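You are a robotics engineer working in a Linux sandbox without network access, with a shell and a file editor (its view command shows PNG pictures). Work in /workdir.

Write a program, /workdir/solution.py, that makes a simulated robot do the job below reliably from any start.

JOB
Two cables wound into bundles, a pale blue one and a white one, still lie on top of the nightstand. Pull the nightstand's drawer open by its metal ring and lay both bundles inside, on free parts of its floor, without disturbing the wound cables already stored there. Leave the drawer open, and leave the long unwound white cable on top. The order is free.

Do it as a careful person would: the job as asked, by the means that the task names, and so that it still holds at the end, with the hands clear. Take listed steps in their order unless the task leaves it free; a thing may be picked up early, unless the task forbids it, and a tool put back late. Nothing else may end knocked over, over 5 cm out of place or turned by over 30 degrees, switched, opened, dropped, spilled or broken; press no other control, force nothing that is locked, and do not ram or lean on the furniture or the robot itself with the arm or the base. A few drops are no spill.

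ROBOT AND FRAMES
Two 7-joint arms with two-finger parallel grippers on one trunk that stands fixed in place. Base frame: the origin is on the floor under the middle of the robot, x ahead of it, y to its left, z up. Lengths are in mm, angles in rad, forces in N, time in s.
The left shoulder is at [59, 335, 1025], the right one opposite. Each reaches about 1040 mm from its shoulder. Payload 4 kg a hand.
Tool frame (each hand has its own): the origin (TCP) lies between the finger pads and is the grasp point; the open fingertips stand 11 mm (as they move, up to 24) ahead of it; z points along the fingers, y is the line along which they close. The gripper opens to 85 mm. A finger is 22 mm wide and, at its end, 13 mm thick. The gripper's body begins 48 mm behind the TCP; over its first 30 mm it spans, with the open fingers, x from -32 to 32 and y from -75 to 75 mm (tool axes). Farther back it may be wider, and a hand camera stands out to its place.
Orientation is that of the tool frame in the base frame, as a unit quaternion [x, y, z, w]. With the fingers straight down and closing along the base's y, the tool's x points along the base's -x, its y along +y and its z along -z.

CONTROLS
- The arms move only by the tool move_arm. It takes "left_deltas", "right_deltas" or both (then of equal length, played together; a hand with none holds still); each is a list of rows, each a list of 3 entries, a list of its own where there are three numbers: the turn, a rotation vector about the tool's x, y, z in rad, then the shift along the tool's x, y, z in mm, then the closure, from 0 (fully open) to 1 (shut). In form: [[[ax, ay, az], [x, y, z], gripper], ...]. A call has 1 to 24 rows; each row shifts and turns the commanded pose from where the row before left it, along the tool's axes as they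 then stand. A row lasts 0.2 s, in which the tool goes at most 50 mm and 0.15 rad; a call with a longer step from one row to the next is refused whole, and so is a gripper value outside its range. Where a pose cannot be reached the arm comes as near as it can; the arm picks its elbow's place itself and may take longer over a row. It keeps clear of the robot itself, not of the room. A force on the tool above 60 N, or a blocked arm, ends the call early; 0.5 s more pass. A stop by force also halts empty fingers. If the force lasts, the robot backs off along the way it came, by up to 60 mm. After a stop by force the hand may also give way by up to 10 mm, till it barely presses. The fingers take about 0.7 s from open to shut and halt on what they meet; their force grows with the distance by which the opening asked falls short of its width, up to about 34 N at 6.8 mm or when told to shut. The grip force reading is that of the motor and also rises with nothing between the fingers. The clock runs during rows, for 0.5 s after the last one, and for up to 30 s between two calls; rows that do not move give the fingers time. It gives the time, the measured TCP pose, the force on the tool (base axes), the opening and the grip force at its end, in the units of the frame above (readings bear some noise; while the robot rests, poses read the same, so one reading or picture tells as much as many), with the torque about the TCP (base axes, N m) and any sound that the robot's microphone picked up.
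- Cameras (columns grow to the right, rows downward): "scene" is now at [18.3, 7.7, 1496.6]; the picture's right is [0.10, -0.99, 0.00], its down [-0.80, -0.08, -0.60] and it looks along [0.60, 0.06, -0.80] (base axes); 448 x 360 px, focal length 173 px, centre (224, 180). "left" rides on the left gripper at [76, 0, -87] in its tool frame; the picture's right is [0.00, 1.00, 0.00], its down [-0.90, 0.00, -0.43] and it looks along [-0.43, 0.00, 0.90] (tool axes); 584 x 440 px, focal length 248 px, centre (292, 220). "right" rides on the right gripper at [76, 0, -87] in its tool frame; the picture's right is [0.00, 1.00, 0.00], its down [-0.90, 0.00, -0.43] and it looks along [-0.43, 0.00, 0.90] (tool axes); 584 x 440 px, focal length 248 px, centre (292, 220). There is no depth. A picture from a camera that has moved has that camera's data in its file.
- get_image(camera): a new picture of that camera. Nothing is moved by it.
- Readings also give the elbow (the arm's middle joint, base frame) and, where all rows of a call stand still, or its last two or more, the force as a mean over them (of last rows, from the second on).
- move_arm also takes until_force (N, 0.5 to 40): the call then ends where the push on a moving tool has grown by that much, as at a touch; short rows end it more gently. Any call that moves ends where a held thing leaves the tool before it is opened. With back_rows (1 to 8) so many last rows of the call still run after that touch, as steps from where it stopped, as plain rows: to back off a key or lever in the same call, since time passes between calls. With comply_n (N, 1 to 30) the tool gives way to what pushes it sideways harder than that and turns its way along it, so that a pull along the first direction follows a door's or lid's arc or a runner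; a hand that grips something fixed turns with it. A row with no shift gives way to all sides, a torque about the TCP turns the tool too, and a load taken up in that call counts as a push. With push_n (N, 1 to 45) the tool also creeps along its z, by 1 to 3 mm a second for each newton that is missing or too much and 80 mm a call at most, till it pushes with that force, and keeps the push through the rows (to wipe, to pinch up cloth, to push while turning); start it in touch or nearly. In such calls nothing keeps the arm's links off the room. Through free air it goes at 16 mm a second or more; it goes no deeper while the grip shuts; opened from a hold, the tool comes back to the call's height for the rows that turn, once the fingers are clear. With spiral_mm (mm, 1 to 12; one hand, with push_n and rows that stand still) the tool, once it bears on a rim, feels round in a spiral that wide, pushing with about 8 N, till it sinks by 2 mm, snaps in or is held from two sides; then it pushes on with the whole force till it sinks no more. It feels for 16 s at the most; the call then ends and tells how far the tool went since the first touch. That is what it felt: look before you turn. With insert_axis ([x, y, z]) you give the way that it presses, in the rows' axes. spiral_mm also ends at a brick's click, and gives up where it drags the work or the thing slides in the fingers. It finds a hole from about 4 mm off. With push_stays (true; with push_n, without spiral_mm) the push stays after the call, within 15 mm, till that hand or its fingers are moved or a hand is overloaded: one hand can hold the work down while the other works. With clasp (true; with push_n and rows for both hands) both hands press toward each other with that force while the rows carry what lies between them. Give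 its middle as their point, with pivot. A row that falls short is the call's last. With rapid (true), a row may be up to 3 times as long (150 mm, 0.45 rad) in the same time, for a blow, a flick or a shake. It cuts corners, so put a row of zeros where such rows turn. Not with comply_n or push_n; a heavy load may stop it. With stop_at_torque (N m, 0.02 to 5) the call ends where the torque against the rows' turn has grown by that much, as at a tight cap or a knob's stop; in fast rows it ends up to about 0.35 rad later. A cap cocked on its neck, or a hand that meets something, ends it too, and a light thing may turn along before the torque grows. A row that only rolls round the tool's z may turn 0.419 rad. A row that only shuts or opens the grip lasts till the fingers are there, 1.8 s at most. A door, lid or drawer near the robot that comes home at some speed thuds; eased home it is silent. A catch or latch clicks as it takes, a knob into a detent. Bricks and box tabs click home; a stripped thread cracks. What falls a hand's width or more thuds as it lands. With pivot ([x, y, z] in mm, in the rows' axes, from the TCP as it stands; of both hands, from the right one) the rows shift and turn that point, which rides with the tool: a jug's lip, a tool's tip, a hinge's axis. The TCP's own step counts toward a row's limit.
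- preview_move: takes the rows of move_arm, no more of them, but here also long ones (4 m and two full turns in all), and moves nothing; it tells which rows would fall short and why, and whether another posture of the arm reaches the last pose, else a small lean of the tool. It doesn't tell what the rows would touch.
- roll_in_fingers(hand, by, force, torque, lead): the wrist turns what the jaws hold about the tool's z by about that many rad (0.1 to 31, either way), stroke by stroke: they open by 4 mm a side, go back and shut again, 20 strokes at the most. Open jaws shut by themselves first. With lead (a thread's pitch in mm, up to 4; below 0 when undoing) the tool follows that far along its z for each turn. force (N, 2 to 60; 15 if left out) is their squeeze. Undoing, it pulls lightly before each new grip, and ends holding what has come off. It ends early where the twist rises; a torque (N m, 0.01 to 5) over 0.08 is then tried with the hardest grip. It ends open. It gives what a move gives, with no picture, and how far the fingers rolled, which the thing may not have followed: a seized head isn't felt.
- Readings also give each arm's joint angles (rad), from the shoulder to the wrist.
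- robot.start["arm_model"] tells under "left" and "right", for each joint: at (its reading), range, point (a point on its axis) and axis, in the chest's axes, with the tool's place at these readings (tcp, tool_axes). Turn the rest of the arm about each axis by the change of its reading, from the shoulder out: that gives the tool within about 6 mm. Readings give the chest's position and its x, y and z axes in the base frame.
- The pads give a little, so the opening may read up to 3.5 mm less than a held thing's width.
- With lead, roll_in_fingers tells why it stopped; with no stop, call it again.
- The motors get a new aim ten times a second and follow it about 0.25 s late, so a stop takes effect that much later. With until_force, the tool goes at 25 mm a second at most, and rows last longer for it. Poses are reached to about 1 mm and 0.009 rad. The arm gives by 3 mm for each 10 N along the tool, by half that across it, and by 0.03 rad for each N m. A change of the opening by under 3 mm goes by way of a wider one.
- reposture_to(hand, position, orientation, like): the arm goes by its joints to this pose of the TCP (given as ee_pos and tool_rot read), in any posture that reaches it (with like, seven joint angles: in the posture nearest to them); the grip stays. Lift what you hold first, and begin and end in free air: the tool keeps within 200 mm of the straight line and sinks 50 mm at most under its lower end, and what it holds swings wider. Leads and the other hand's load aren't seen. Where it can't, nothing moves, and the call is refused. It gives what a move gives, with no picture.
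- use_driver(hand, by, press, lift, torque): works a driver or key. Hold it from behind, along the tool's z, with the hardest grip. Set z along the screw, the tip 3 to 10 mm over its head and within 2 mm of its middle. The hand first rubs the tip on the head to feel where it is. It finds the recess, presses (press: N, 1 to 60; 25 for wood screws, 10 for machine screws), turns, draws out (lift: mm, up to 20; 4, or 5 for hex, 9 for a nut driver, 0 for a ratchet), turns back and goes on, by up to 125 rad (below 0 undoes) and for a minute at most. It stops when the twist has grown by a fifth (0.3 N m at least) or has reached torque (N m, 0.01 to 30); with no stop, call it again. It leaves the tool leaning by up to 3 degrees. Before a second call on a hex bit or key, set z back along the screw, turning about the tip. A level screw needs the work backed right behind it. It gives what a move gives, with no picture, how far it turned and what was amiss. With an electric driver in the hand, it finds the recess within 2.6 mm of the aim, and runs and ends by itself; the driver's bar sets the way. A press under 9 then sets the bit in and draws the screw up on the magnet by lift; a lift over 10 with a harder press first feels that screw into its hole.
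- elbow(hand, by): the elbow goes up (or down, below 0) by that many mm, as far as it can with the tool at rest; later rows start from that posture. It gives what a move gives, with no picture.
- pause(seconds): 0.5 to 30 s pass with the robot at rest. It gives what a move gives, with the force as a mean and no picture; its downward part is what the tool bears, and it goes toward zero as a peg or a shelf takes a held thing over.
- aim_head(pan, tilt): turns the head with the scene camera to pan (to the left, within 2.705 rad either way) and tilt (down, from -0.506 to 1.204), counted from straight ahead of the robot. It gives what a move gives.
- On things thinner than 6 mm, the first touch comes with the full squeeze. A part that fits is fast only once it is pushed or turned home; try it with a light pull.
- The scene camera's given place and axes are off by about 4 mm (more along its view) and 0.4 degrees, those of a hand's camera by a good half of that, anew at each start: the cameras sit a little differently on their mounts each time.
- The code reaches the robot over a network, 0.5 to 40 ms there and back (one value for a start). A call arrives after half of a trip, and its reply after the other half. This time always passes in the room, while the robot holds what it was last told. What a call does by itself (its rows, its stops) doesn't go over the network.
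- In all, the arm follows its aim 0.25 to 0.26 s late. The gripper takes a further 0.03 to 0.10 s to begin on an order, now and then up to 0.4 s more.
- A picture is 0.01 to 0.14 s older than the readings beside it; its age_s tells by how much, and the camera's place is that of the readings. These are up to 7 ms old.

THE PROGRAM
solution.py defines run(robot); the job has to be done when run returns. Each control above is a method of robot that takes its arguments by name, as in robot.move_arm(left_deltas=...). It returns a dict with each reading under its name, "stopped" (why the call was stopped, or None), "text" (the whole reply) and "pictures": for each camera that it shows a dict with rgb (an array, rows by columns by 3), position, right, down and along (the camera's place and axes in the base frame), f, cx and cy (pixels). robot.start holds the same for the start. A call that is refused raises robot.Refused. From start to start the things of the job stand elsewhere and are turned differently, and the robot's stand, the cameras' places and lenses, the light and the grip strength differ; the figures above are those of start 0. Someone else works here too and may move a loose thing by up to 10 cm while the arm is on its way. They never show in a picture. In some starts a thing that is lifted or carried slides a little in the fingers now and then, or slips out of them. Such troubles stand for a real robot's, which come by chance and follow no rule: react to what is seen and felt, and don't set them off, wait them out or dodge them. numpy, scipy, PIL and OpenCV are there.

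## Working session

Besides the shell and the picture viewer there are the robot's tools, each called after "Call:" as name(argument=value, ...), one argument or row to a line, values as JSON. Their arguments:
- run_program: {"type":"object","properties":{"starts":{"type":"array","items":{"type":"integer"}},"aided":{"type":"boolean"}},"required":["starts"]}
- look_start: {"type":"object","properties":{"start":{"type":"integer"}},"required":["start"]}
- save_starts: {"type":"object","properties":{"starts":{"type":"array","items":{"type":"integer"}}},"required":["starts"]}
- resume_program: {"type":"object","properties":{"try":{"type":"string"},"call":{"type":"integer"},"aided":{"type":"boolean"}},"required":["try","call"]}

Start 0 reads:
t: 0.0
left_ee_pos: [551.6, 224.5, 804.8]
left_tool_rot: [0.0, 1.0, 0.0, 0.0]
left_wrist_force: [-0.4, 1.0, 0.1]
left_moment: [-0.01, 0.0, -0.01]
left_opening: 85.6
left_grip_force: 0.1
left_joint angles: [-0.183, 0.852, -0.668, 1.609, 0.634, 0.908, 2.421]
left_elbow: [366.7, 394.5, 1306.2]
right_ee_pos: [522.7, -149.0, 742.2]
right_tool_rot: [0.0, 1.0, 0.0, 0.0]
right_wrist_force: [0.1, -0.2, 0.7]
right_moment: [-0.02, 0.02, 0.0]
right_opening: 85.3
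right_grip_force: 0.2
right_joint angles: [0.133, 0.885, -0.387, 1.667, 0.48, 0.686, 2.374]
right_elbow: [381.4, -293.3, 1290.8]
chest position: [0.1, 0.2, 1024.8]
chest axes: [[1.0, -0.0002, 0.0], [0.0002, 1.0, 0.0], [0.0, 0.0, 1.0]]
head pan, tilt: [0.103, 0.929]
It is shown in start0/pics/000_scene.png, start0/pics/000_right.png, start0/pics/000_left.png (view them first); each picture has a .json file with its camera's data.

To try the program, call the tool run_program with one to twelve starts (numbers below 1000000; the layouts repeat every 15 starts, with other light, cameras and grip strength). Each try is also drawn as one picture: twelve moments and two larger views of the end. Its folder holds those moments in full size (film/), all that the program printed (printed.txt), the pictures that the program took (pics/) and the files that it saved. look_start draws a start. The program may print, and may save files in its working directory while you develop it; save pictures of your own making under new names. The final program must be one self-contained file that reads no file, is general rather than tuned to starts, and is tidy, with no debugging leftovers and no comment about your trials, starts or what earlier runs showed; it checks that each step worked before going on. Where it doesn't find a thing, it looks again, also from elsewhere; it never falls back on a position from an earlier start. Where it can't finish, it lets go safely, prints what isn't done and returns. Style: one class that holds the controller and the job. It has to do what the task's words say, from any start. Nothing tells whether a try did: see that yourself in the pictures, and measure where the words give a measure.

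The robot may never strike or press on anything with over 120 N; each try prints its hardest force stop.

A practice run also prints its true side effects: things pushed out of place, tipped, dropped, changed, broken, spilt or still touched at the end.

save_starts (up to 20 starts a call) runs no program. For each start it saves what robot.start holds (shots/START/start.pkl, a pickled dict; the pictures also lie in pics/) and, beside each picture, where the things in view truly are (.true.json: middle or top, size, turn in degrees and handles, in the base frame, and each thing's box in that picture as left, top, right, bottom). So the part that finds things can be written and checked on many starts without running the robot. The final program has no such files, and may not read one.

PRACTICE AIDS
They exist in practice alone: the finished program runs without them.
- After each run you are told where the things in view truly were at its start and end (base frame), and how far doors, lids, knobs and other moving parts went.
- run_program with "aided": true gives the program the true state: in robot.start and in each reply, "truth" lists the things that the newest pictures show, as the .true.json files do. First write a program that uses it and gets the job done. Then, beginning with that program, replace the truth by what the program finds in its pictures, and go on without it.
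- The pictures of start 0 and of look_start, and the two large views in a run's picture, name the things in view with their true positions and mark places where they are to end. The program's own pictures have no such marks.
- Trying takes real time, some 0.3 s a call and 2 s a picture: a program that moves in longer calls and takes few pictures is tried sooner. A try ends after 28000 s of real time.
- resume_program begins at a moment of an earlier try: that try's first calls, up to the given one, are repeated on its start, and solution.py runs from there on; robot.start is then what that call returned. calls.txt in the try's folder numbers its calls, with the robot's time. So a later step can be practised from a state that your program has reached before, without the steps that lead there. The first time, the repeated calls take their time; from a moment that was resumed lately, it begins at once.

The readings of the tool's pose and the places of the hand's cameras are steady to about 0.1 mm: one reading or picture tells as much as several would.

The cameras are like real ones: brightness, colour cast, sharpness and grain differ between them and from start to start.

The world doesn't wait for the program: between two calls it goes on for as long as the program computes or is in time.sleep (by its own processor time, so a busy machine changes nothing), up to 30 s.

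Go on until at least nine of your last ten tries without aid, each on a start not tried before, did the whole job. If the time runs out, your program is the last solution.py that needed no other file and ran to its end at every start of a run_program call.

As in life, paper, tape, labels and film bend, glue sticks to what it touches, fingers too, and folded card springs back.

```bash
cd /workdir; ls -laR . | head -50; cat start0/pics/*.json; nproc; free -g; python3 -c "import cv2, numpy, scipy; print(cv2.__version__, numpy.__version__, scipy.__version__)"; pip list 2>/dev/null
```

```text
.:
total 16
drwxr-xr-x  4 agent agent 4096 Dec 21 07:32 .
drwxr-xr-x 22 root  root  4096 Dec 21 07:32 ..
drwxr-xr-x  2 agent agent 4096 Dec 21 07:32 pics
drwxr-xr-x  3 agent agent 4096 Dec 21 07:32 start0

./pics:
total 8
drwxr-xr-x 2 agent agent 4096 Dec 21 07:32 .
drwxr-xr-x 4 agent agent 4096 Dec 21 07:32 ..

./start0:
total 12
drwxr-xr-x 3 agent agent 4096 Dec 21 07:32 .
drwxr-xr-x 4 agent agent 4096 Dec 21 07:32 ..
drwxr-xr-x 2 agent agent 4096 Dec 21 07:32 pics

./start0/pics:
total 760
drwxr-xr-x 2 agent agent   4096 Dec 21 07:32 .
drwxr-xr-x 3 agent agent   4096 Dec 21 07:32 ..
-rw-r--r-- 1 agent agent    189 Jan  1  1970 000_left.json
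-rw-r--r-- 1 agent agent 285982 Jan  1  1970 000_left.png
-rw-r--r-- 1 agent agent    191 Jan  1  1970 000_right.json
-rw-r--r-- 1 agent agent 268245 Jan  1  1970 000_right.png
-rw-r--r-- 1 agent agent    193 Jan  1  1970 000_scene.json
-rw-r--r-- 1 agent agent 196901 Jan  1  1970 000_scene.png
{"position": [475.5, 225.7, 892.2], "right": [0.0019, 1.0, -0.0005], "down": [0.9029, -0.0015, 0.43], "along": [0.43, -0.0013, -0.9029], "f": 248.5, "cx": 292.0, "cy": 220.0, "age_s": 0.05}{"position": [446.8, -148.7, 829.4], "right": [0.0019, 1.0, 0.0], "down": [0.9026, -0.0018, 0.4304], "along": [0.4304, -0.0008, -0.9026], "f": 248.5, "cx": 292.0, "cy": 220.0, "age_s": 0.032}{"position": [18.3, 7.7, 1496.6], "right": [0.1029, -0.9947, 0.0], "down": [-0.7969, -0.0825, -0.5984], "along": [0.5952, 0.0616, -0.8012], "f": 172.9, "cx": 224.0, "cy": 180.0, "age_s": 0.019}2
               total        used        free      shared  buff/cache   available
Mem:               3           0           3           0           0           3
Swap:              0           0           0
4.12.0 2.3.5 1.16.1
```

View /workdir/start0/pics/000_scene.png

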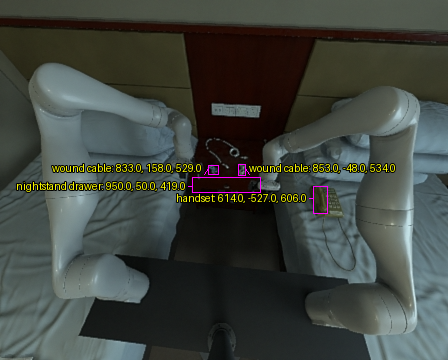

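View /workdir/start0/pics/000_right.png

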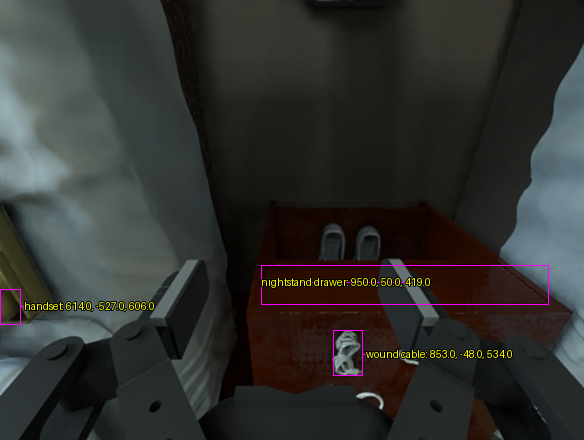

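View /workdir/start0/pics/000_left.png

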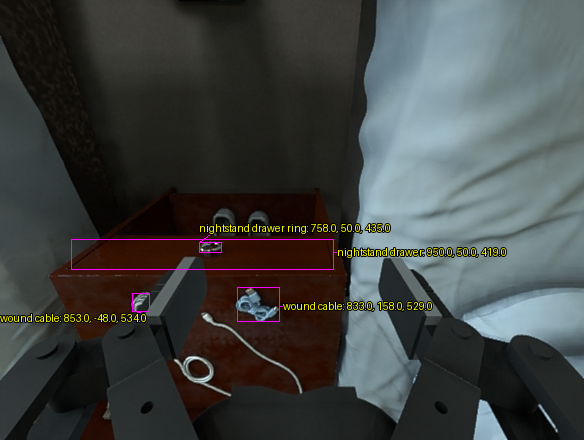

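Call:
save_starts(
  starts=[0,1,2,3,4,5,6,7,8,9,10,11,12,13,14],
)

```text
shots/0: start.pkl, pics/000_scene.true.json, pics/000_right.true.json, pics/000_left.true.json
shots/1: start.pkl, pics/000_scene.true.json, pics/000_right.true.json, pics/000_left.true.json
shots/2: start.pkl, pics/000_scene.true.json, pics/000_right.true.json, pics/000_left.true.json
shots/3: start.pkl, pics/000_scene.true.json, pics/000_right.true.json, pics/000_left.true.json
shots/4: start.pkl, pics/000_scene.true.json, pics/000_right.true.json, pics/000_left.true.json
shots/5: start.pkl, pics/000_scene.true.json, pics/000_right.true.json, pics/000_left.true.json
shots/6: start.pkl, pics/000_scene.true.json, pics/000_right.true.json, pics/000_left.true.json
shots/7: start.pkl, pics/000_scene.true.json, pics/000_right.true.json, pics/000_left.true.json
shots/8: start.pkl, pics/000_scene.true.json, pics/000_right.true.json, pics/000_left.true.json
shots/9: start.pkl, pics/000_scene.true.json, pics/000_right.true.json, pics/000_left.true.json
shots/10: start.pkl, pics/000_scene.true.json, pics/000_right.true.json, pics/000_left.true.json
shots/11: start.pkl, pics/000_scene.true.json, pics/000_right.true.json, pics/000_left.true.json
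shots/12: start.pkl, pics/000_scene.true.json, pics/000_right.true.json, pics/000_left.true.json
shots/13: start.pkl, pics/000_scene.true.json, pics/000_right.true.json, pics/000_left.true.json
shots/14: start.pkl, pics/000_scene.true.json, pics/000_right.true.json, pics/000_left.true.json
```

Call:
look_start(
  start=1,
)

```text
t: 0.0
left_ee_pos: [481.6, 337.1, 750.1]
left_tool_rot: [0.0, 1.0, 0.0, 0.0]
left_wrist_force: [-0.5, -0.2, 0.3]
left_moment: [0.04, 0.03, 0.01]
left_opening: 85.2
left_grip_force: 0.1
left_joint angles: [0.377, 0.791, 0.586, 1.962, -0.749, 0.618, -2.431]
left_elbow: [343.0, 225.7, 1320.1]
right_ee_pos: [516.9, -167.6, 760.3]
right_tool_rot: [0.0, 1.0, 0.0, 0.0]
right_wrist_force: [-0.1, 0.1, -0.8]
right_moment: [0.0, 0.02, 0.03]
right_opening: 85.2
right_grip_force: 0.0
right_joint angles: [0.068, 0.843, -0.435, 1.705, 0.504, 0.707, 2.377]
right_elbow: [372.6, -314.0, 1304.6]
chest position: [-0.2, -0.1, 1024.8]
chest axes: [[1.0, -0.0002, 0.0], [0.0002, 1.0, 0.0], [0.0, 0.0, 1.0]]
head pan, tilt: [-0.031, 0.953]
pictures: runs/002_start1/pics/000_scene.png, runs/002_start1/pics/000_right.png, runs/002_start1/pics/000_left.png
```

```bash
cd /workdir; ls shots/0 shots/0/pics; cat shots/0/pics/*.true.json; echo; python3 -c "
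import pickle
s=pickle.load(open('shots/0/start.pkl','rb'))
for k,v in s.items():
    if k=='pictures':
        for c,p in v.items(): print(c,{a:(b if a!='rgb' else b.shape) for a,b in p.items()})
    else: print(k,repr(v))
"
```

```text
shots/0:
pics
start.pkl

shots/0/pics:
000_left.json
000_left.png
000_left.true.json
000_right.json
000_right.png
000_right.true.json
000_scene.json
000_scene.png
000_scene.true.json
{"time_s": 0.0, "things": [{"name": "nightstand drawer", "centre": [950.0, 50.0, 419.0], "handles": [[759.0, 50.0, 451.0]], "moves": "slides", "axis": [-1.0, 0.0, 0.0], "now": 0.0, "shut_open": [0.0, 300.0], "box": [71, 239, 333, 269]}, {"name": "wound cable", "centre": [833.0, 158.0, 529.0], "size": [74.0, 52.0, 21.0], "yaw": -129.0, "tilt": 10, "foot_top_z": [513.0, 545.0], "box": [237, 287, 279, 321]}, {"name": "wound cable", "centre": [853.0, -48.0, 534.0], "size": [96.0, 54.0, 27.0], "yaw": 176.0, "tilt": 0, "foot_top_z": [520.0, 548.0], "box": [132, 293, 149, 311]}, {"name": "handset", "centre": [614.0, -527.0, 606.0], "size": [47.0, 177.0, 44.0], "yaw": -90.0, "tilt": 0, "foot_top_z": [584.0, 628.0], "handles": [[614.0, -527.0, 613.0]]}, {"name": "nightstand drawer ring", "centre": [758.0, 50.0, 435.0], "moves": "turns", "axis": [0.0, 1.0, 0.0], "pivot": [758.0, 50.0, 451.0], "now": 0.0, "shut_open": [0.0, 100.0], "box": [199, 242, 221, 252]}]}{"time_s": 0.0, "things": [{"name": "nightstand drawer", "centre": [950.0, 50.0, 419.0], "handles": [[759.0, 50.0, 451.0]], "moves": "slides", "axis": [-1.0, 0.0, 0.0], "now": 0.0, "shut_open": [0.0, 300.0], "box": [261, 265, 548, 304]}, {"name": "wound cable", "centre": [833.0, 158.0, 529.0], "size": [74.0, 52.0, 21.0], "yaw": -129.0, "tilt": 10, "foot_top_z": [513.0, 545.0]}, {"name": "wound cable", "centre":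 [853.0, -48.0, 534.0], "size": [96.0, 54.0, 27.0], "yaw": 176.0, "tilt": 0, "foot_top_z": [520.0, 548.0], "box": [333, 330, 362, 375]}, {"name": "handset", "centre": [614.0, -527.0, 606.0], "size": [47.0, 177.0, 44.0], "yaw": -90.0, "tilt": 0, "foot_top_z": [584.0, 628.0], "handles": [[614.0, -527.0, 613.0]], "box": [0, 289, 20, 324]}, {"name": "nightstand drawer ring", "centre": [758.0, 50.0, 435.0], "moves": "turns", "axis": [0.0, 1.0, 0.0], "pivot": [758.0, 50.0, 451.0], "now": 0.0, "shut_open": [0.0, 100.0]}]}{"time_s": 0.0, "things": [{"name": "nightstand drawer", "centre": [950.0, 50.0, 419.0], "handles": [[759.0, 50.0, 451.0]], "moves": "slides", "axis": [-1.0, 0.0, 0.0], "now": 0.0, "shut_open": [0.0, 300.0], "box": [192, 177, 260, 192]}, {"name": "wound cable", "centre": [833.0, 158.0, 529.0], "size": [74.0, 52.0, 21.0], "yaw": -129.0, "tilt": 10, "foot_top_z": [513.0, 545.0], "box": [208, 165, 218, 174]}, {"name": "wound cable", "centre": [853.0, -48.0, 534.0], "size": [96.0, 54.0, 27.0], "yaw": 176.0, "tilt": 0, "foot_top_z": [520.0, 548.0], "box": [238, 164, 245, 175]}, {"name": "handset", "centre": [614.0, -527.0, 606.0], "size": [47.0, 177.0, 44.0], "yaw": -90.0, "tilt": 0, "foot_top_z": [584.0, 628.0], "handles": [[614.0, -527.0, 613.0]], "box": [313, 186, 327, 213]}, {"name": "nightstand drawer ring", "centre": [758.0, 50.0, 435.0], "moves": "turns", "axis": [0.0, 1.0, 0.0], "pivot": [758.0, 50.0, 451.0], "now": 0.0, "shut_open": [0.0, 100.0]}]}
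stopped None
text 't: 0.0\nleft_ee_pos: [551.6, 224.5, 804.8]\nleft_tool_rot: [0.0, 1.0, 0.0, 0.0]\nleft_wrist_force: [-0.4, 1.0, 0.1]\nleft_moment: [-0.01, 0.0, -0.01]\nleft_opening: 85.6\nleft_grip_force: 0.1\nleft_joint angles: [-0.183, 0.852, -0.668, 1.609, 0.634, 0.908, 2.421]\nleft_elbow: [366.7, 394.5, 1306.2]\nright_ee_pos: [522.7, -149.0, 742.2]\nright_tool_rot: [0.0, 1.0, 0.0, 0.0]\nright_wrist_force: [0.1, -0.2, 0.7]\nright_moment: [-0.02, 0.02, 0.0]\nright_opening: 85.3\nright_grip_force: 0.2\nright_joint angles: [0.133, 0.885, -0.387, 1.667, 0.48, 0.686, 2.374]\nright_elbow: [381.4, -293.3, 1290.8]\nchest position: [0.1, 0.2, 1024.8]\nchest axes: [[1.0, -0.0002, 0.0], [0.0002, 1.0, 0.0], [0.0, 0.0, 1.0]]\nhead pan, tilt: [0.103, 0.929]'
t 0.0
left_ee_pos [551.6, 224.5, 804.8]
left_tool_rot [0.0, 1.0, 0.0, 0.0]
left_wrist_force [-0.4, 1.0, 0.1]
left_moment [-0.01, 0.0, -0.01]
left_opening 85.6
left_grip_force 0.1
left_joint angles [-0.183, 0.852, -0.668, 1.609, 0.634, 0.908, 2.421]
left_elbow [366.7, 394.5, 1306.2]
right_ee_pos [522.7, -149.0, 742.2]
right_tool_rot [0.0, 1.0, 0.0, 0.0]
right_wrist_force [0.1, -0.2, 0.7]
right_moment [-0.02, 0.02, 0.0]
right_opening 85.3
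right_grip_force 0.2
right_joint angles [0.133, 0.885, -0.387, 1.667, 0.48, 0.686, 2.374]
right_elbow [381.4, -293.3, 1290.8]
chest position [0.1, 0.2, 1024.8]
chest axes [[1.0, -0.0002, 0.0], [0.0002, 1.0, 0.0], [0.0, 0.0, 1.0]]
head pan, tilt [0.103, 0.929]
scene {'position': array([  18.3,    7.7, 1496.6]), 'right': array([ 0.1029, -0.9947,  0.    ]), 'down': array([-0.7969, -0.0825, -0.5984]), 'along': array([ 0.5952,  0.0616, -0.8012]), 'f': 172.9, 'cx': 224.0, 'cy': 180.0, 'age_s': 0.019, 'rgb': (360, 448, 3)}
right {'position': array([ 446.8, -148.7,  829.4]), 'right': array([0.0019, 1.    , 0.    ]), 'down': array([ 0.9026, -0.0018,  0.4304]), 'along': array([ 4.304e-01, -8.000e-04, -9.026e-01]), 'f': 248.5, 'cx': 292.0, 'cy': 220.0, 'age_s': 0.032, 'rgb': (440, 584, 3)}
left {'position': array([475.5, 225.7, 892.2]), 'right': array([ 1.9e-03,  1.0e+00, -5.0e-04]), 'down': array([ 0.9029, -0.0015,  0.43  ]), 'along': array([ 0.43  , -0.0013, -0.9029]), 'f': 248.5, 'cx': 292.0, 'cy': 220.0, 'age_s': 0.05, 'rgb': (440, 584, 3)}
arm_model {'left': {'at': [-0.18378, 0.8519, -0.66898, 1.61007, 0.6339, 0.9074, 2.42042], 'range': [[-3.05433, 3.05433], [-2.19911, 2.19911], [-3.05433, 3.05433], [0.03491, 2.53073], [-3.05433, 3.05433], [-2.04204, 2.04204], [-3.05433, 3.05433]], 'point': [[60.0, 330.0, -128.4], [59.0, 335.3, 0.0], [213.5, 370.5, 138.5], [367.5, 394.0, 280.0], [489.2, 280.2, 154.7], [551.8, 224.9, 89.5], [551.6, 224.8, -78.0]], 'axis': [[0.0, 0.0, -1.0], [-0.1827, 0.9832, 0.0], [0.7399, 0.1375, 0.6585], [0.2582, 0.8458, -0.4668], [0.5917, -0.5204, -0.6157], [0.6604, 0.7509, -0.0001], [0.0, -0.0001, -1.0]], 'slides': [False, False, False, False, False, False, False], 'tcp': [551.6, 224.7, -220.0], 'tool_axes': [[-1.0, 0.0001, 0.0], [0.0001, 1.0, -0.0001], [0.0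, -0.0001, -1.0]]}, 'right': {'at': [0.13247, 0.88471, -0.38711, 1.66714, 0.47979, 0.68522, 2.3733], 'range': [[-3.05433, 3.05433], [-2.19911, 2.19911], [-3.05433, 3.05433], [0.03491, 2.53073], [-3.05433, 3.05433], [-2.04204, 2.04204], [-3.05433, 3.05433]], 'point': [[60.0, -330.0, -128.4], [60.7, -335.3, 0.0], [222.9, -320.2, 133.3], [381.9, -293.0, 268.4], [474.6, -195.7, 109.0], [522.7, -149.0, 27.0], [522.7, -148.8, -140.5]], 'axis': [[0.0, 0.0, 1.0], [-0.132, 0.9912, 0.0], [-0.7669, -0.1022, -0.6336], [-0.3594, 0.8863, 0.2921], [-0.4555, -0.4398, 0.774], [-0.6948, 0.7192, -0.0002], [-0.0004, -0.0001, 1.0]], 'slides': [False, False, False, False, False, False, False], 'tcp': [522.7, -148.8, -282.5], 'tool_axes': [[-1.0, 0.0003, -0.0004], [0.0003, 1.0, 0.0001], [0.0004, 0.0001, -1.0]]}}
```

```bash
cd /workdir; python3 -c "
import json,pickle
for i in range(15):
    seen={}
    for c in ['scene','left','right']:
        d=json.load(open(f'shots/{i}/pics/000_{c}.true.json'))
        L=d if isinstance(d,list) else d.get('things',d)
        for t in L:
            t=dict(t); t.pop('box',None)
            seen[json.dumps(t)]=1
    s=pickle.load(open(f'shots/{i}/start.pkl','rb'))
    print(i, s['left_ee_pos'], s['right_ee_pos'])
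    for k in seen: print('   ',k)
"
```

```text
0 [551.6, 224.5, 804.8] [522.7, -149.0, 742.2]
    {"name": "nightstand drawer", "centre": [950.0, 50.0, 419.0], "handles": [[759.0, 50.0, 451.0]], "moves": "slides", "axis": [-1.0, 0.0, 0.0], "now": 0.0, "shut_open": [0.0, 300.0]}
    {"name": "wound cable", "centre": [833.0, 158.0, 529.0], "size": [74.0, 52.0, 21.0], "yaw": -129.0, "tilt": 10, "foot_top_z": [513.0, 545.0]}
    {"name": "wound cable", "centre": [853.0, -48.0, 534.0], "size": [96.0, 54.0, 27.0], "yaw": 176.0, "tilt": 0, "foot_top_z": [520.0, 548.0]}
    {"name": "handset", "centre": [614.0, -527.0, 606.0], "size": [47.0, 177.0, 44.0], "yaw": -90.0, "tilt": 0, "foot_top_z": [584.0, 628.0], "handles": [[614.0, -527.0, 613.0]]}
    {"name": "nightstand drawer ring", "centre": [758.0, 50.0, 435.0], "moves": "turns", "axis": [0.0, 1.0, 0.0], "pivot": [758.0, 50.0, 451.0], "now": 0.0, "shut_open": [0.0, 100.0]}
1 [481.6, 337.1, 750.1] [516.9, -167.6, 760.3]
    {"name": "nightstand drawer", "centre": [900.0, 50.0, 419.0], "handles": [[709.0, 50.0, 451.0]], "moves": "slides", "axis": [-1.0, 0.0, 0.0], "now": 0.0, "shut_open": [0.0, 300.0]}
    {"name": "wound cable", "centre": [778.0, 248.0, 529.0], "size": [74.0, 52.0, 21.0], "yaw": 92.0, "tilt": 10, "foot_top_z": [513.0, 545.0]}
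    {"name": "wound cable", "centre": [789.0, -46.0, 534.0], "size": [96.0, 54.0, 27.0], "yaw": 65.0, "tilt": 0, "foot_top_z": [520.0, 548.0]}
    {"name": "handset", "centre": [564.0, -527.0, 606.0], "size": [47.0, 177.0, 44.0], "yaw": -90.0, "tilt": 0, "foot_top_z": [584.0, 628.0], "handles": [[564.0, -527.0, 613.0]]}
    {"name": "nightstand drawer ring", "centre": [708.0, 50.0, 435.0], "moves": "turns", "axis": [0.0, 1.0, 0.0], "pivot": [708.0, 50.0, 451.0], "now": 0.0, "shut_open": [0.0, 100.0]}
2 [486.0, 243.0, 769.4] [519.7, -159.4, 801.8]
    {"name": "nightstand drawer", "centre": [900.0, 0.0, 419.0], "handles": [[709.0, 0.0, 451.0]], "moves": "slides", "axis": [-1.0, 0.0, 0.0], "now": 0.0, "shut_open": [0.0, 300.0]}
    {"name": "wound cable", "centre": [775.0, 217.0, 529.0], "size": [74.0, 52.0, 21.0], "yaw": 53.0, "tilt": 10, "foot_top_z": [513.0, 545.0]}
    {"name": "wound cable", "centre": [766.0, -91.0, 534.0], "size": [96.0, 54.0, 27.0], "yaw": -67.0, "tilt": 0, "foot_top_z": [520.0, 548.0]}
    {"name": "small plug", "centre": [818.0, 3.0, 523.0], "size": [11.0, 6.0, 24.0], "yaw": 123.0, "tilt": 90, "foot_top_z": [520.0, 526.0]}
    {"name": "nightstand drawer ring", "centre": [708.0, 0.0, 435.0], "moves": "turns", "axis": [0.0, 1.0, 0.0], "pivot": [708.0, 0.0, 451.0], "now": 0.0, "shut_open": [0.0, 100.0]}
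3 [653.1, 190.8, 823.8] [613.7, -290.4, 832.6]
    {"name": "nightstand drawer", "centre": [900.0, -50.0, 419.0], "handles": [[709.0, -50.0, 451.0]], "moves": "slides", "axis": [-1.0, 0.0, 0.0], "now": 0.0, "shut_open": [0.0, 300.0]}
    {"name": "wound cable", "centre": [751.0, 171.0, 529.0], "size": [74.0, 52.0, 21.0], "yaw": -116.0, "tilt": 10, "foot_top_z": [513.0, 545.0]}
    {"name": "wound cable", "centre": [855.0, -143.0, 534.0], "size": [96.0, 54.0, 27.0], "yaw": -35.0, "tilt": 0, "foot_top_z": [520.0, 548.0]}
    {"name": "handset", "centre": [564.0, -627.0, 606.0], "size": [47.0, 177.0, 44.0], "yaw": -90.0, "tilt": 0, "foot_top_z": [584.0, 628.0], "handles": [[564.0, -627.0, 613.0]]}
    {"name": "small plug", "centre": [818.0, -47.0, 523.0], "size": [11.0, 6.0, 24.0], "yaw": 123.0, "tilt": 90, "foot_top_z": [520.0, 526.0]}
4 [538.0, 231.8, 813.8] [551.8, -272.8, 821.0]
    {"name": "nightstand drawer", "centre": [900.0, 0.0, 419.0], "handles": [[709.0, 0.0, 451.0]], "moves": "slides", "axis": [-1.0, 0.0, 0.0], "now": 0.0, "shut_open": [0.0, 300.0]}
    {"name": "wound cable", "centre": [772.0, 77.0, 529.0], "size": [74.0, 52.0, 21.0], "yaw": -156.0, "tilt": 10, "foot_top_z": [513.0, 545.0]}
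    {"name": "wound cable", "centre": [834.0, -105.0, 534.0], "size": [96.0, 54.0, 27.0], "yaw": -68.0, "tilt": 0, "foot_top_z": [520.0, 548.0]}
    {"name": "handset", "centre": [564.0, -577.0, 606.0], "size": [47.0, 177.0, 44.0], "yaw": -90.0, "tilt": 0, "foot_top_z": [584.0, 628.0], "handles": [[564.0, -577.0, 613.0]]}
    {"name": "seven key", "centre": [547.0, -634.0, 585.0], "handles": [[547.0, -634.0, 588.0]], "moves": "slides", "axis": [0.0, 0.0, -1.0], "now": -0.0, "shut_open": [0.0, 2.0]}
    {"name": "four key", "centre": [571.0, -634.0, 585.0], "handles": [[571.0, -634.0, 588.0]], "moves": "slides", "axis": [0.0, 0.0, -1.0], "now": -0.0, "shut_open": [0.0, 2.0]}
    {"name": "star key", "centre": [523.0, -634.0, 585.0], "handles": [[523.0, -634.0, 588.0]], "moves": "slides", "axis": [0.0, 0.0, -1.0], "now": -0.0, "shut_open": [0.0, 2.0]}
    {"name": "one key", "centre": [595.0, -634.0, 585.0], "handles": [[595.0, -634.0, 588.0]], "moves": "slides", "axis": [0.0, 0.0, -1.0], "now": -0.0, "shut_open": [0.0, 2.0]}
    {"name": "telephone", "centre": [565.0, -625.0, 571.0], "size": [160.0, 200.0, 43.0], "yaw": -90.0, "tilt": 0, "foot_top_z": [550.0, 593.0]}
5 [482.9, 249.5, 765.9] [547.3, -248.7, 734.0]
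    {"name": "nightstand drawer", "centre": [900.0, 0.0, 419.0], "handles": [[709.0, 0.0, 451.0]], "moves": "slides", "axis": [-1.0, 0.0, 0.0], "now": 0.0, "shut_open": [0.0, 300.0]}
    {"name": "wound cable", "centre": [748.0, 122.0, 529.0], "size": [74.0, 52.0, 21.0], "yaw": -63.0, "tilt": 10, "foot_top_z": [513.0, 545.0]}
    {"name": "wound cable", "centre": [803.0, -93.0, 534.0], "size": [96.0, 54.0, 27.0], "yaw": 78.0, "tilt": 0, "foot_top_z": [520.0, 548.0]}
    {"name": "handset", "centre": [564.0, -577.0, 606.0], "size": [47.0, 177.0, 44.0], "yaw": -90.0, "tilt": 0, "foot_top_z": [584.0, 628.0], "handles": [[564.0, -577.0, 613.0]]}
    {"name": "telephone", "centre": [565.0, -625.0, 571.0], "size": [160.0, 200.0, 43.0], "yaw": -90.0, "tilt": 0, "foot_top_z": [550.0, 593.0]}
    {"name": "nightstand drawer ring", "centre": [708.0, 0.0, 435.0], "moves": "turns", "axis": [0.0, 1.0, 0.0], "pivot": [708.0, 0.0, 451.0], "now": 0.0, "shut_open": [0.0, 100.0]}
    {"name": "telephone line", "centre": [869.0, -479.0, 544.0], "corners": [[1092.0, -374.0, 492.0], [1092.0, -374.0, 492.0], [664.0, -590.0, 561.0], [664.0, -590.0, 561.0]], "top_z": 562.0}
6 [469.8, 273.2, 811.4] [529.6, -121.9, 767.4]
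    {"name": "nightstand drawer", "centre": [850.0, 50.0, 419.0], "handles": [[659.0, 50.0, 451.0]], "moves": "slides", "axis": [-1.0, 0.0, 0.0], "now": 0.0, "shut_open": [0.0, 300.0]}
    {"name": "wound cable", "centre": [724.0, 252.0, 529.0], "size": [74.0, 52.0, 21.0], "yaw": -85.0, "tilt": 10, "foot_top_z": [513.0, 545.0]}
    {"name": "wound cable", "centre": [735.0, -47.0, 534.0], "size": [96.0, 54.0, 27.0], "yaw": -143.0, "tilt": 0, "foot_top_z": [520.0, 548.0]}
    {"name": "nightstand drawer ring", "centre": [658.0, 50.0, 435.0], "moves": "turns", "axis": [0.0, 1.0, 0.0], "pivot": [658.0, 50.0, 451.0], "now": 0.0, "shut_open": [0.0, 100.0]}
    {"name": "wide plug", "centre": [883.0, -82.0, 524.0], "size": [16.0, 8.0, 31.0], "yaw": -171.0, "tilt": 90, "foot_top_z": [520.0, 527.0]}
    {"name": "handset", "centre": [514.0, -527.0, 606.0], "size": [47.0, 177.0, 44.0], "yaw": -90.0, "tilt": 0, "foot_top_z": [584.0, 628.0], "handles": [[514.0, -527.0, 613.0]]}
7 [513.7, 176.8, 818.8] [477.4, -259.4, 809.9]
    {"name": "nightstand drawer", "centre": [900.0, -50.0, 419.0], "handles": [[709.0, -50.0, 451.0]], "moves": "slides", "axis": [-1.0, 0.0, 0.0], "now": 0.0, "shut_open": [0.0, 300.0]}
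    {"name": "wound cable", "centre": [740.0, 14.0, 529.0], "size": [74.0, 52.0, 21.0], "yaw": -97.0, "tilt": 10, "foot_top_z": [513.0, 545.0]}
    {"name": "wound cable", "centre": [761.0, -126.0, 534.0], "size": [96.0, 54.0, 27.0], "yaw": -124.0, "tilt": 0, "foot_top_z": [520.0, 548.0]}
    {"name": "handset", "centre": [564.0, -627.0, 606.0], "size": [47.0, 177.0, 44.0], "yaw": -90.0, "tilt": 0, "foot_top_z": [584.0, 628.0], "handles": [[564.0, -627.0, 613.0]]}
8 [613.3, 270.8, 826.1] [498.7, -216.6, 795.1]
    {"name": "nightstand drawer", "centre": [850.0, 0.0, 419.0], "handles": [[659.0, 0.0, 451.0]], "moves": "slides", "axis": [-1.0, 0.0, 0.0], "now": 0.0, "shut_open": [0.0, 300.0]}
    {"name": "wound cable", "centre": [707.0, 234.0, 529.0], "size": [74.0, 52.0, 21.0], "yaw": -37.0, "tilt": 10, "foot_top_z": [513.0, 545.0]}
    {"name": "wound cable", "centre": [767.0, -57.0, 534.0], "size": [96.0, 54.0, 27.0], "yaw": -1.0, "tilt": 0, "foot_top_z": [520.0, 548.0]}
    {"name": "handset", "centre": [514.0, -577.0, 606.0], "size": [47.0, 177.0, 44.0], "yaw": -90.0, "tilt": 0, "foot_top_z": [584.0, 628.0], "handles": [[514.0, -577.0, 613.0]]}
    {"name": "small plug", "centre": [768.0, 3.0, 523.0], "size": [11.0, 6.0, 24.0], "yaw": 123.0, "tilt": 90, "foot_top_z": [520.0, 526.0]}
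    {"name": "nightstand drawer ring", "centre": [658.0, 0.0, 435.0], "moves": "turns", "axis": [0.0, 1.0, 0.0], "pivot": [658.0, 0.0, 451.0], "now": 0.0, "shut_open": [0.0, 100.0]}
9 [499.2, 215.1, 790.9] [474.5, -264.9, 777.6]
    {"name": "nightstand drawer", "centre": [850.0, -49.0, 419.0], "handles": [[659.0, -49.0, 451.0]], "moves": "slides", "axis": [-1.0, 0.0, 0.0], "now": 0.0, "shut_open": [0.0, 300.0]}
    {"name": "wound cable", "centre": [729.0, 65.0, 529.0], "size": [74.0, 52.0, 21.0], "yaw": -112.0, "tilt": 10, "foot_top_z": [513.0, 545.0]}
    {"name": "wound cable", "centre": [724.0, -151.0, 534.0], "size": [96.0, 54.0, 27.0], "yaw": -69.0, "tilt": 0, "foot_top_z": [520.0, 548.0]}
    {"name": "handset", "centre": [514.0, -627.0, 606.0], "size": [47.0, 177.0, 44.0], "yaw": -90.0, "tilt": 0, "foot_top_z": [584.0, 628.0], "handles": [[514.0, -627.0, 613.0]]}
    {"name": "nightstand drawer ring", "centre": [658.0, -49.0, 435.0], "moves": "turns", "axis": [0.0, 1.0, 0.0], "pivot": [658.0, -49.0, 451.0], "now": 0.0, "shut_open": [0.0, 100.0]}
10 [477.3, 259.9, 827.4] [508.1, -193.5, 827.9]
    {"name": "nightstand drawer", "centre": [850.0, 0.0, 419.0], "handles": [[659.0, 0.0, 451.0]], "moves": "slides", "axis": [-1.0, 0.0, 0.0], "now": 0.0, "shut_open": [0.0, 300.0]}
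    {"name": "wound cable", "centre": [707.0, 148.0, 529.0], "size": [74.0, 52.0, 21.0], "yaw": 134.0, "tilt": 10, "foot_top_z": [513.0, 545.0]}
    {"name": "wound cable", "centre": [798.0, -89.0, 534.0], "size": [96.0, 54.0, 27.0], "yaw": -71.0, "tilt": 0, "foot_top_z": [520.0, 548.0]}
    {"name": "handset", "centre": [514.0, -577.0, 606.0], "size": [47.0, 177.0, 44.0], "yaw": -90.0, "tilt": 0, "foot_top_z": [584.0, 628.0], "handles": [[514.0, -577.0, 613.0]]}
11 [484.4, 246.2, 745.1] [520.1, -158.0, 800.9]
    {"name": "nightstand drawer", "centre": [850.0, 50.0, 419.0], "handles": [[659.0, 50.0, 451.0]], "moves": "slides", "axis": [-1.0, 0.0, 0.0], "now": 0.0, "shut_open": [0.0, 300.0]}
    {"name": "wound cable", "centre": [733.0, 281.0, 529.0], "size": [74.0, 52.0, 21.0], "yaw": -152.0, "tilt": 10, "foot_top_z": [513.0, 545.0]}
    {"name": "wound cable", "centre": [829.0, -5.0, 534.0], "size": [96.0, 54.0, 27.0], "yaw": -3.0, "tilt": 0, "foot_top_z": [520.0, 548.0]}
    {"name": "nightstand drawer ring", "centre": [658.0, 50.0, 435.0], "moves": "turns", "axis": [0.0, 1.0, 0.0], "pivot": [658.0, 50.0, 451.0], "now": 0.0, "shut_open": [0.0, 100.0]}
    {"name": "handset", "centre": [514.0, -527.0, 606.0], "size": [47.0, 177.0, 44.0], "yaw": -90.0, "tilt": 0, "foot_top_z": [584.0, 628.0], "handles": [[514.0, -527.0, 613.0]]}
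12 [536.1, 242.5, 785.3] [510.8, -185.3, 824.1]
    {"name": "nightstand drawer", "centre": [950.0, -49.0, 419.0], "handles": [[759.0, -49.0, 451.0]], "moves": "slides", "axis": [-1.0, 0.0, 0.0], "now": 0.0, "shut_open": [0.0, 300.0]}
    {"name": "wound cable", "centre": [805.0, 157.0, 529.0], "size": [74.0, 52.0, 21.0], "yaw": -174.0, "tilt": 10, "foot_top_z": [513.0, 545.0]}
    {"name": "wound cable", "centre": [815.0, -126.0, 534.0], "size": [96.0, 54.0, 27.0], "yaw": -136.0, "tilt": 0, "foot_top_z": [520.0, 548.0]}
13 [491.2, 232.3, 754.7] [513.1, -179.2, 759.5]
    {"name": "nightstand drawer", "centre": [850.0, 50.0, 419.0], "handles": [[659.0, 50.0, 451.0]], "moves": "slides", "axis": [-1.0, 0.0, 0.0], "now": 0.0, "shut_open": [0.0, 300.0]}
    {"name": "wound cable", "centre": [697.0, 169.0, 529.0], "size": [74.0, 52.0, 21.0], "yaw": -10.0, "tilt": 10, "foot_top_z": [513.0, 545.0]}
    {"name": "wound cable", "centre": [714.0, -28.0, 534.0], "size": [96.0, 54.0, 27.0], "yaw": -123.0, "tilt": 0, "foot_top_z": [520.0, 548.0]}
    {"name": "handset", "centre": [514.0, -527.0, 606.0], "size": [47.0, 177.0, 44.0], "yaw": -90.0, "tilt": 0, "foot_top_z": [584.0, 628.0], "handles": [[514.0, -527.0, 613.0]]}
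    {"name": "nightstand drawer ring", "centre": [658.0, 50.0, 435.0], "moves": "turns", "axis": [0.0, 1.0, 0.0], "pivot": [658.0, 50.0, 451.0], "now": 0.0, "shut_open": [0.0, 100.0]}
    {"name": "telephone", "centre": [515.0, -575.0, 571.0], "size": [160.0, 200.0, 43.0], "yaw": -90.0, "tilt": 0, "foot_top_z": [550.0, 593.0]}
    {"name": "wide plug", "centre": [883.0, -82.0, 524.0], "size": [16.0, 8.0, 31.0], "yaw": -171.0, "tilt": 90, "foot_top_z": [520.0, 527.0]}
    {"name": "telephone line", "centre": [819.0, -429.0, 544.0], "corners": [[1042.0, -324.0, 492.0], [1042.0, -324.0, 492.0], [614.0, -540.0, 561.0], [614.0, -540.0, 561.0]], "top_z": 562.0}
14 [431.0, 457.1, 738.5] [460.0, 6.5, 731.5]
    {"name": "nightstand drawer", "centre": [671.0, 602.0, 419.0], "handles": [[536.0, 467.0, 451.0]], "moves": "slides", "axis": [-0.71, -0.71, 0.0], "now": 0.0, "shut_open": [0.0, 300.0]}
    {"name": "wound cable", "centre": [500.0, 578.0, 529.0], "size": [74.0, 52.0, 21.0], "yaw": -160.0, "tilt": 10, "foot_top_z": [513.0, 545.0]}
    {"name": "wound cable", "centre": [673.0, 508.0, 534.0], "size": [96.0, 54.0, 27.0], "yaw": -148.0, "tilt": 0, "foot_top_z": [520.0, 548.0]}
    {"name": "small plug", "centre": [611.0, 546.0, 523.0], "size": [11.0, 6.0, 24.0], "yaw": 168.0, "tilt": 90, "foot_top_z": [520.0, 526.0]}
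    {"name": "nightstand drawer ring", "centre": [535.0, 466.0, 435.0], "moves": "turns", "axis": [-0.71, 0.71, 0.0], "pivot": [535.0, 466.0, 451.0], "now": 0.0, "shut_open": [0.0, 100.0]}
    {"name": "handset cord", "centre": [711.0, -255.0, 559.0], "corners": [[842.0, -183.0, 562.0], [781.0, -105.0, 604.0], [607.0, -318.0, 553.0], [658.0, -374.0, 553.0]], "top_z": 607.0}
    {"name": "handset", "centre": [842.0, -44.0, 606.0], "size": [47.0, 177.0, 44.0], "yaw": -45.0, "tilt": 0, "foot_top_z": [584.0, 628.0], "handles": [[842.0, -44.0, 613.0]]}
    {"name": "wide plug", "centre": [788.0, 531.0, 524.0], "size": [16.0, 8.0, 31.0], "yaw": -126.0, "tilt": 90, "foot_top_z": [520.0, 527.0]}
    {"name": "charging cable", "centre": [721.0, 693.0, 523.0], "corners": [[734.0, 863.0, 522.0], [659.0, 870.0, 522.0], [614.0, 561.0, 523.0], [772.0, 543.0, 524.0]], "top_z": 529.0}
```

```bash
cd /workdir; mkdir -p v; cat > tools.py <<'E'
import numpy as np, cv2, json, pickle
from PIL import Image
def gam(im,g=0.6): return (255*(im/255.)**g).astype(np.uint8)
def sheet(ims,cols,name,labels=None):
    h=max(i.shape[0] for i in ims); w=max(i.shape[1] for i in ims)
    rows=(len(ims)+cols-1)//cols
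    S=np.zeros((rows*h,cols*w,3),np.uint8)
    for k,i in enumerate(ims):
        r,c=divmod(k,cols); S[r*h:r*h+i.shape[0],c*w:c*w+i.shape[1]]=i
        if labels: cv2.putText(S,str(labels[k]),(c*w+4,r*h+16),cv2.FONT_HERSHEY_SIMPLEX,0.55,(255,255,0),1)
    Image.fromarray(S).save(name)
def start(i): return pickle.load(open(f'/workdir/shots/{i}/start.pkl','rb'))
E
python3 -c "
from tools import *
sheet([gam(start(i)['pictures']['scene']['rgb']) for i in range(15)],4,'v/scenes.png',list(range(15)))
sheet([gam(start(i)['pictures'][c]['rgb']) for i in [1,3,14] for c in ['left','right']],2,'v/hands.png')
"
```

```text
(no output)
```

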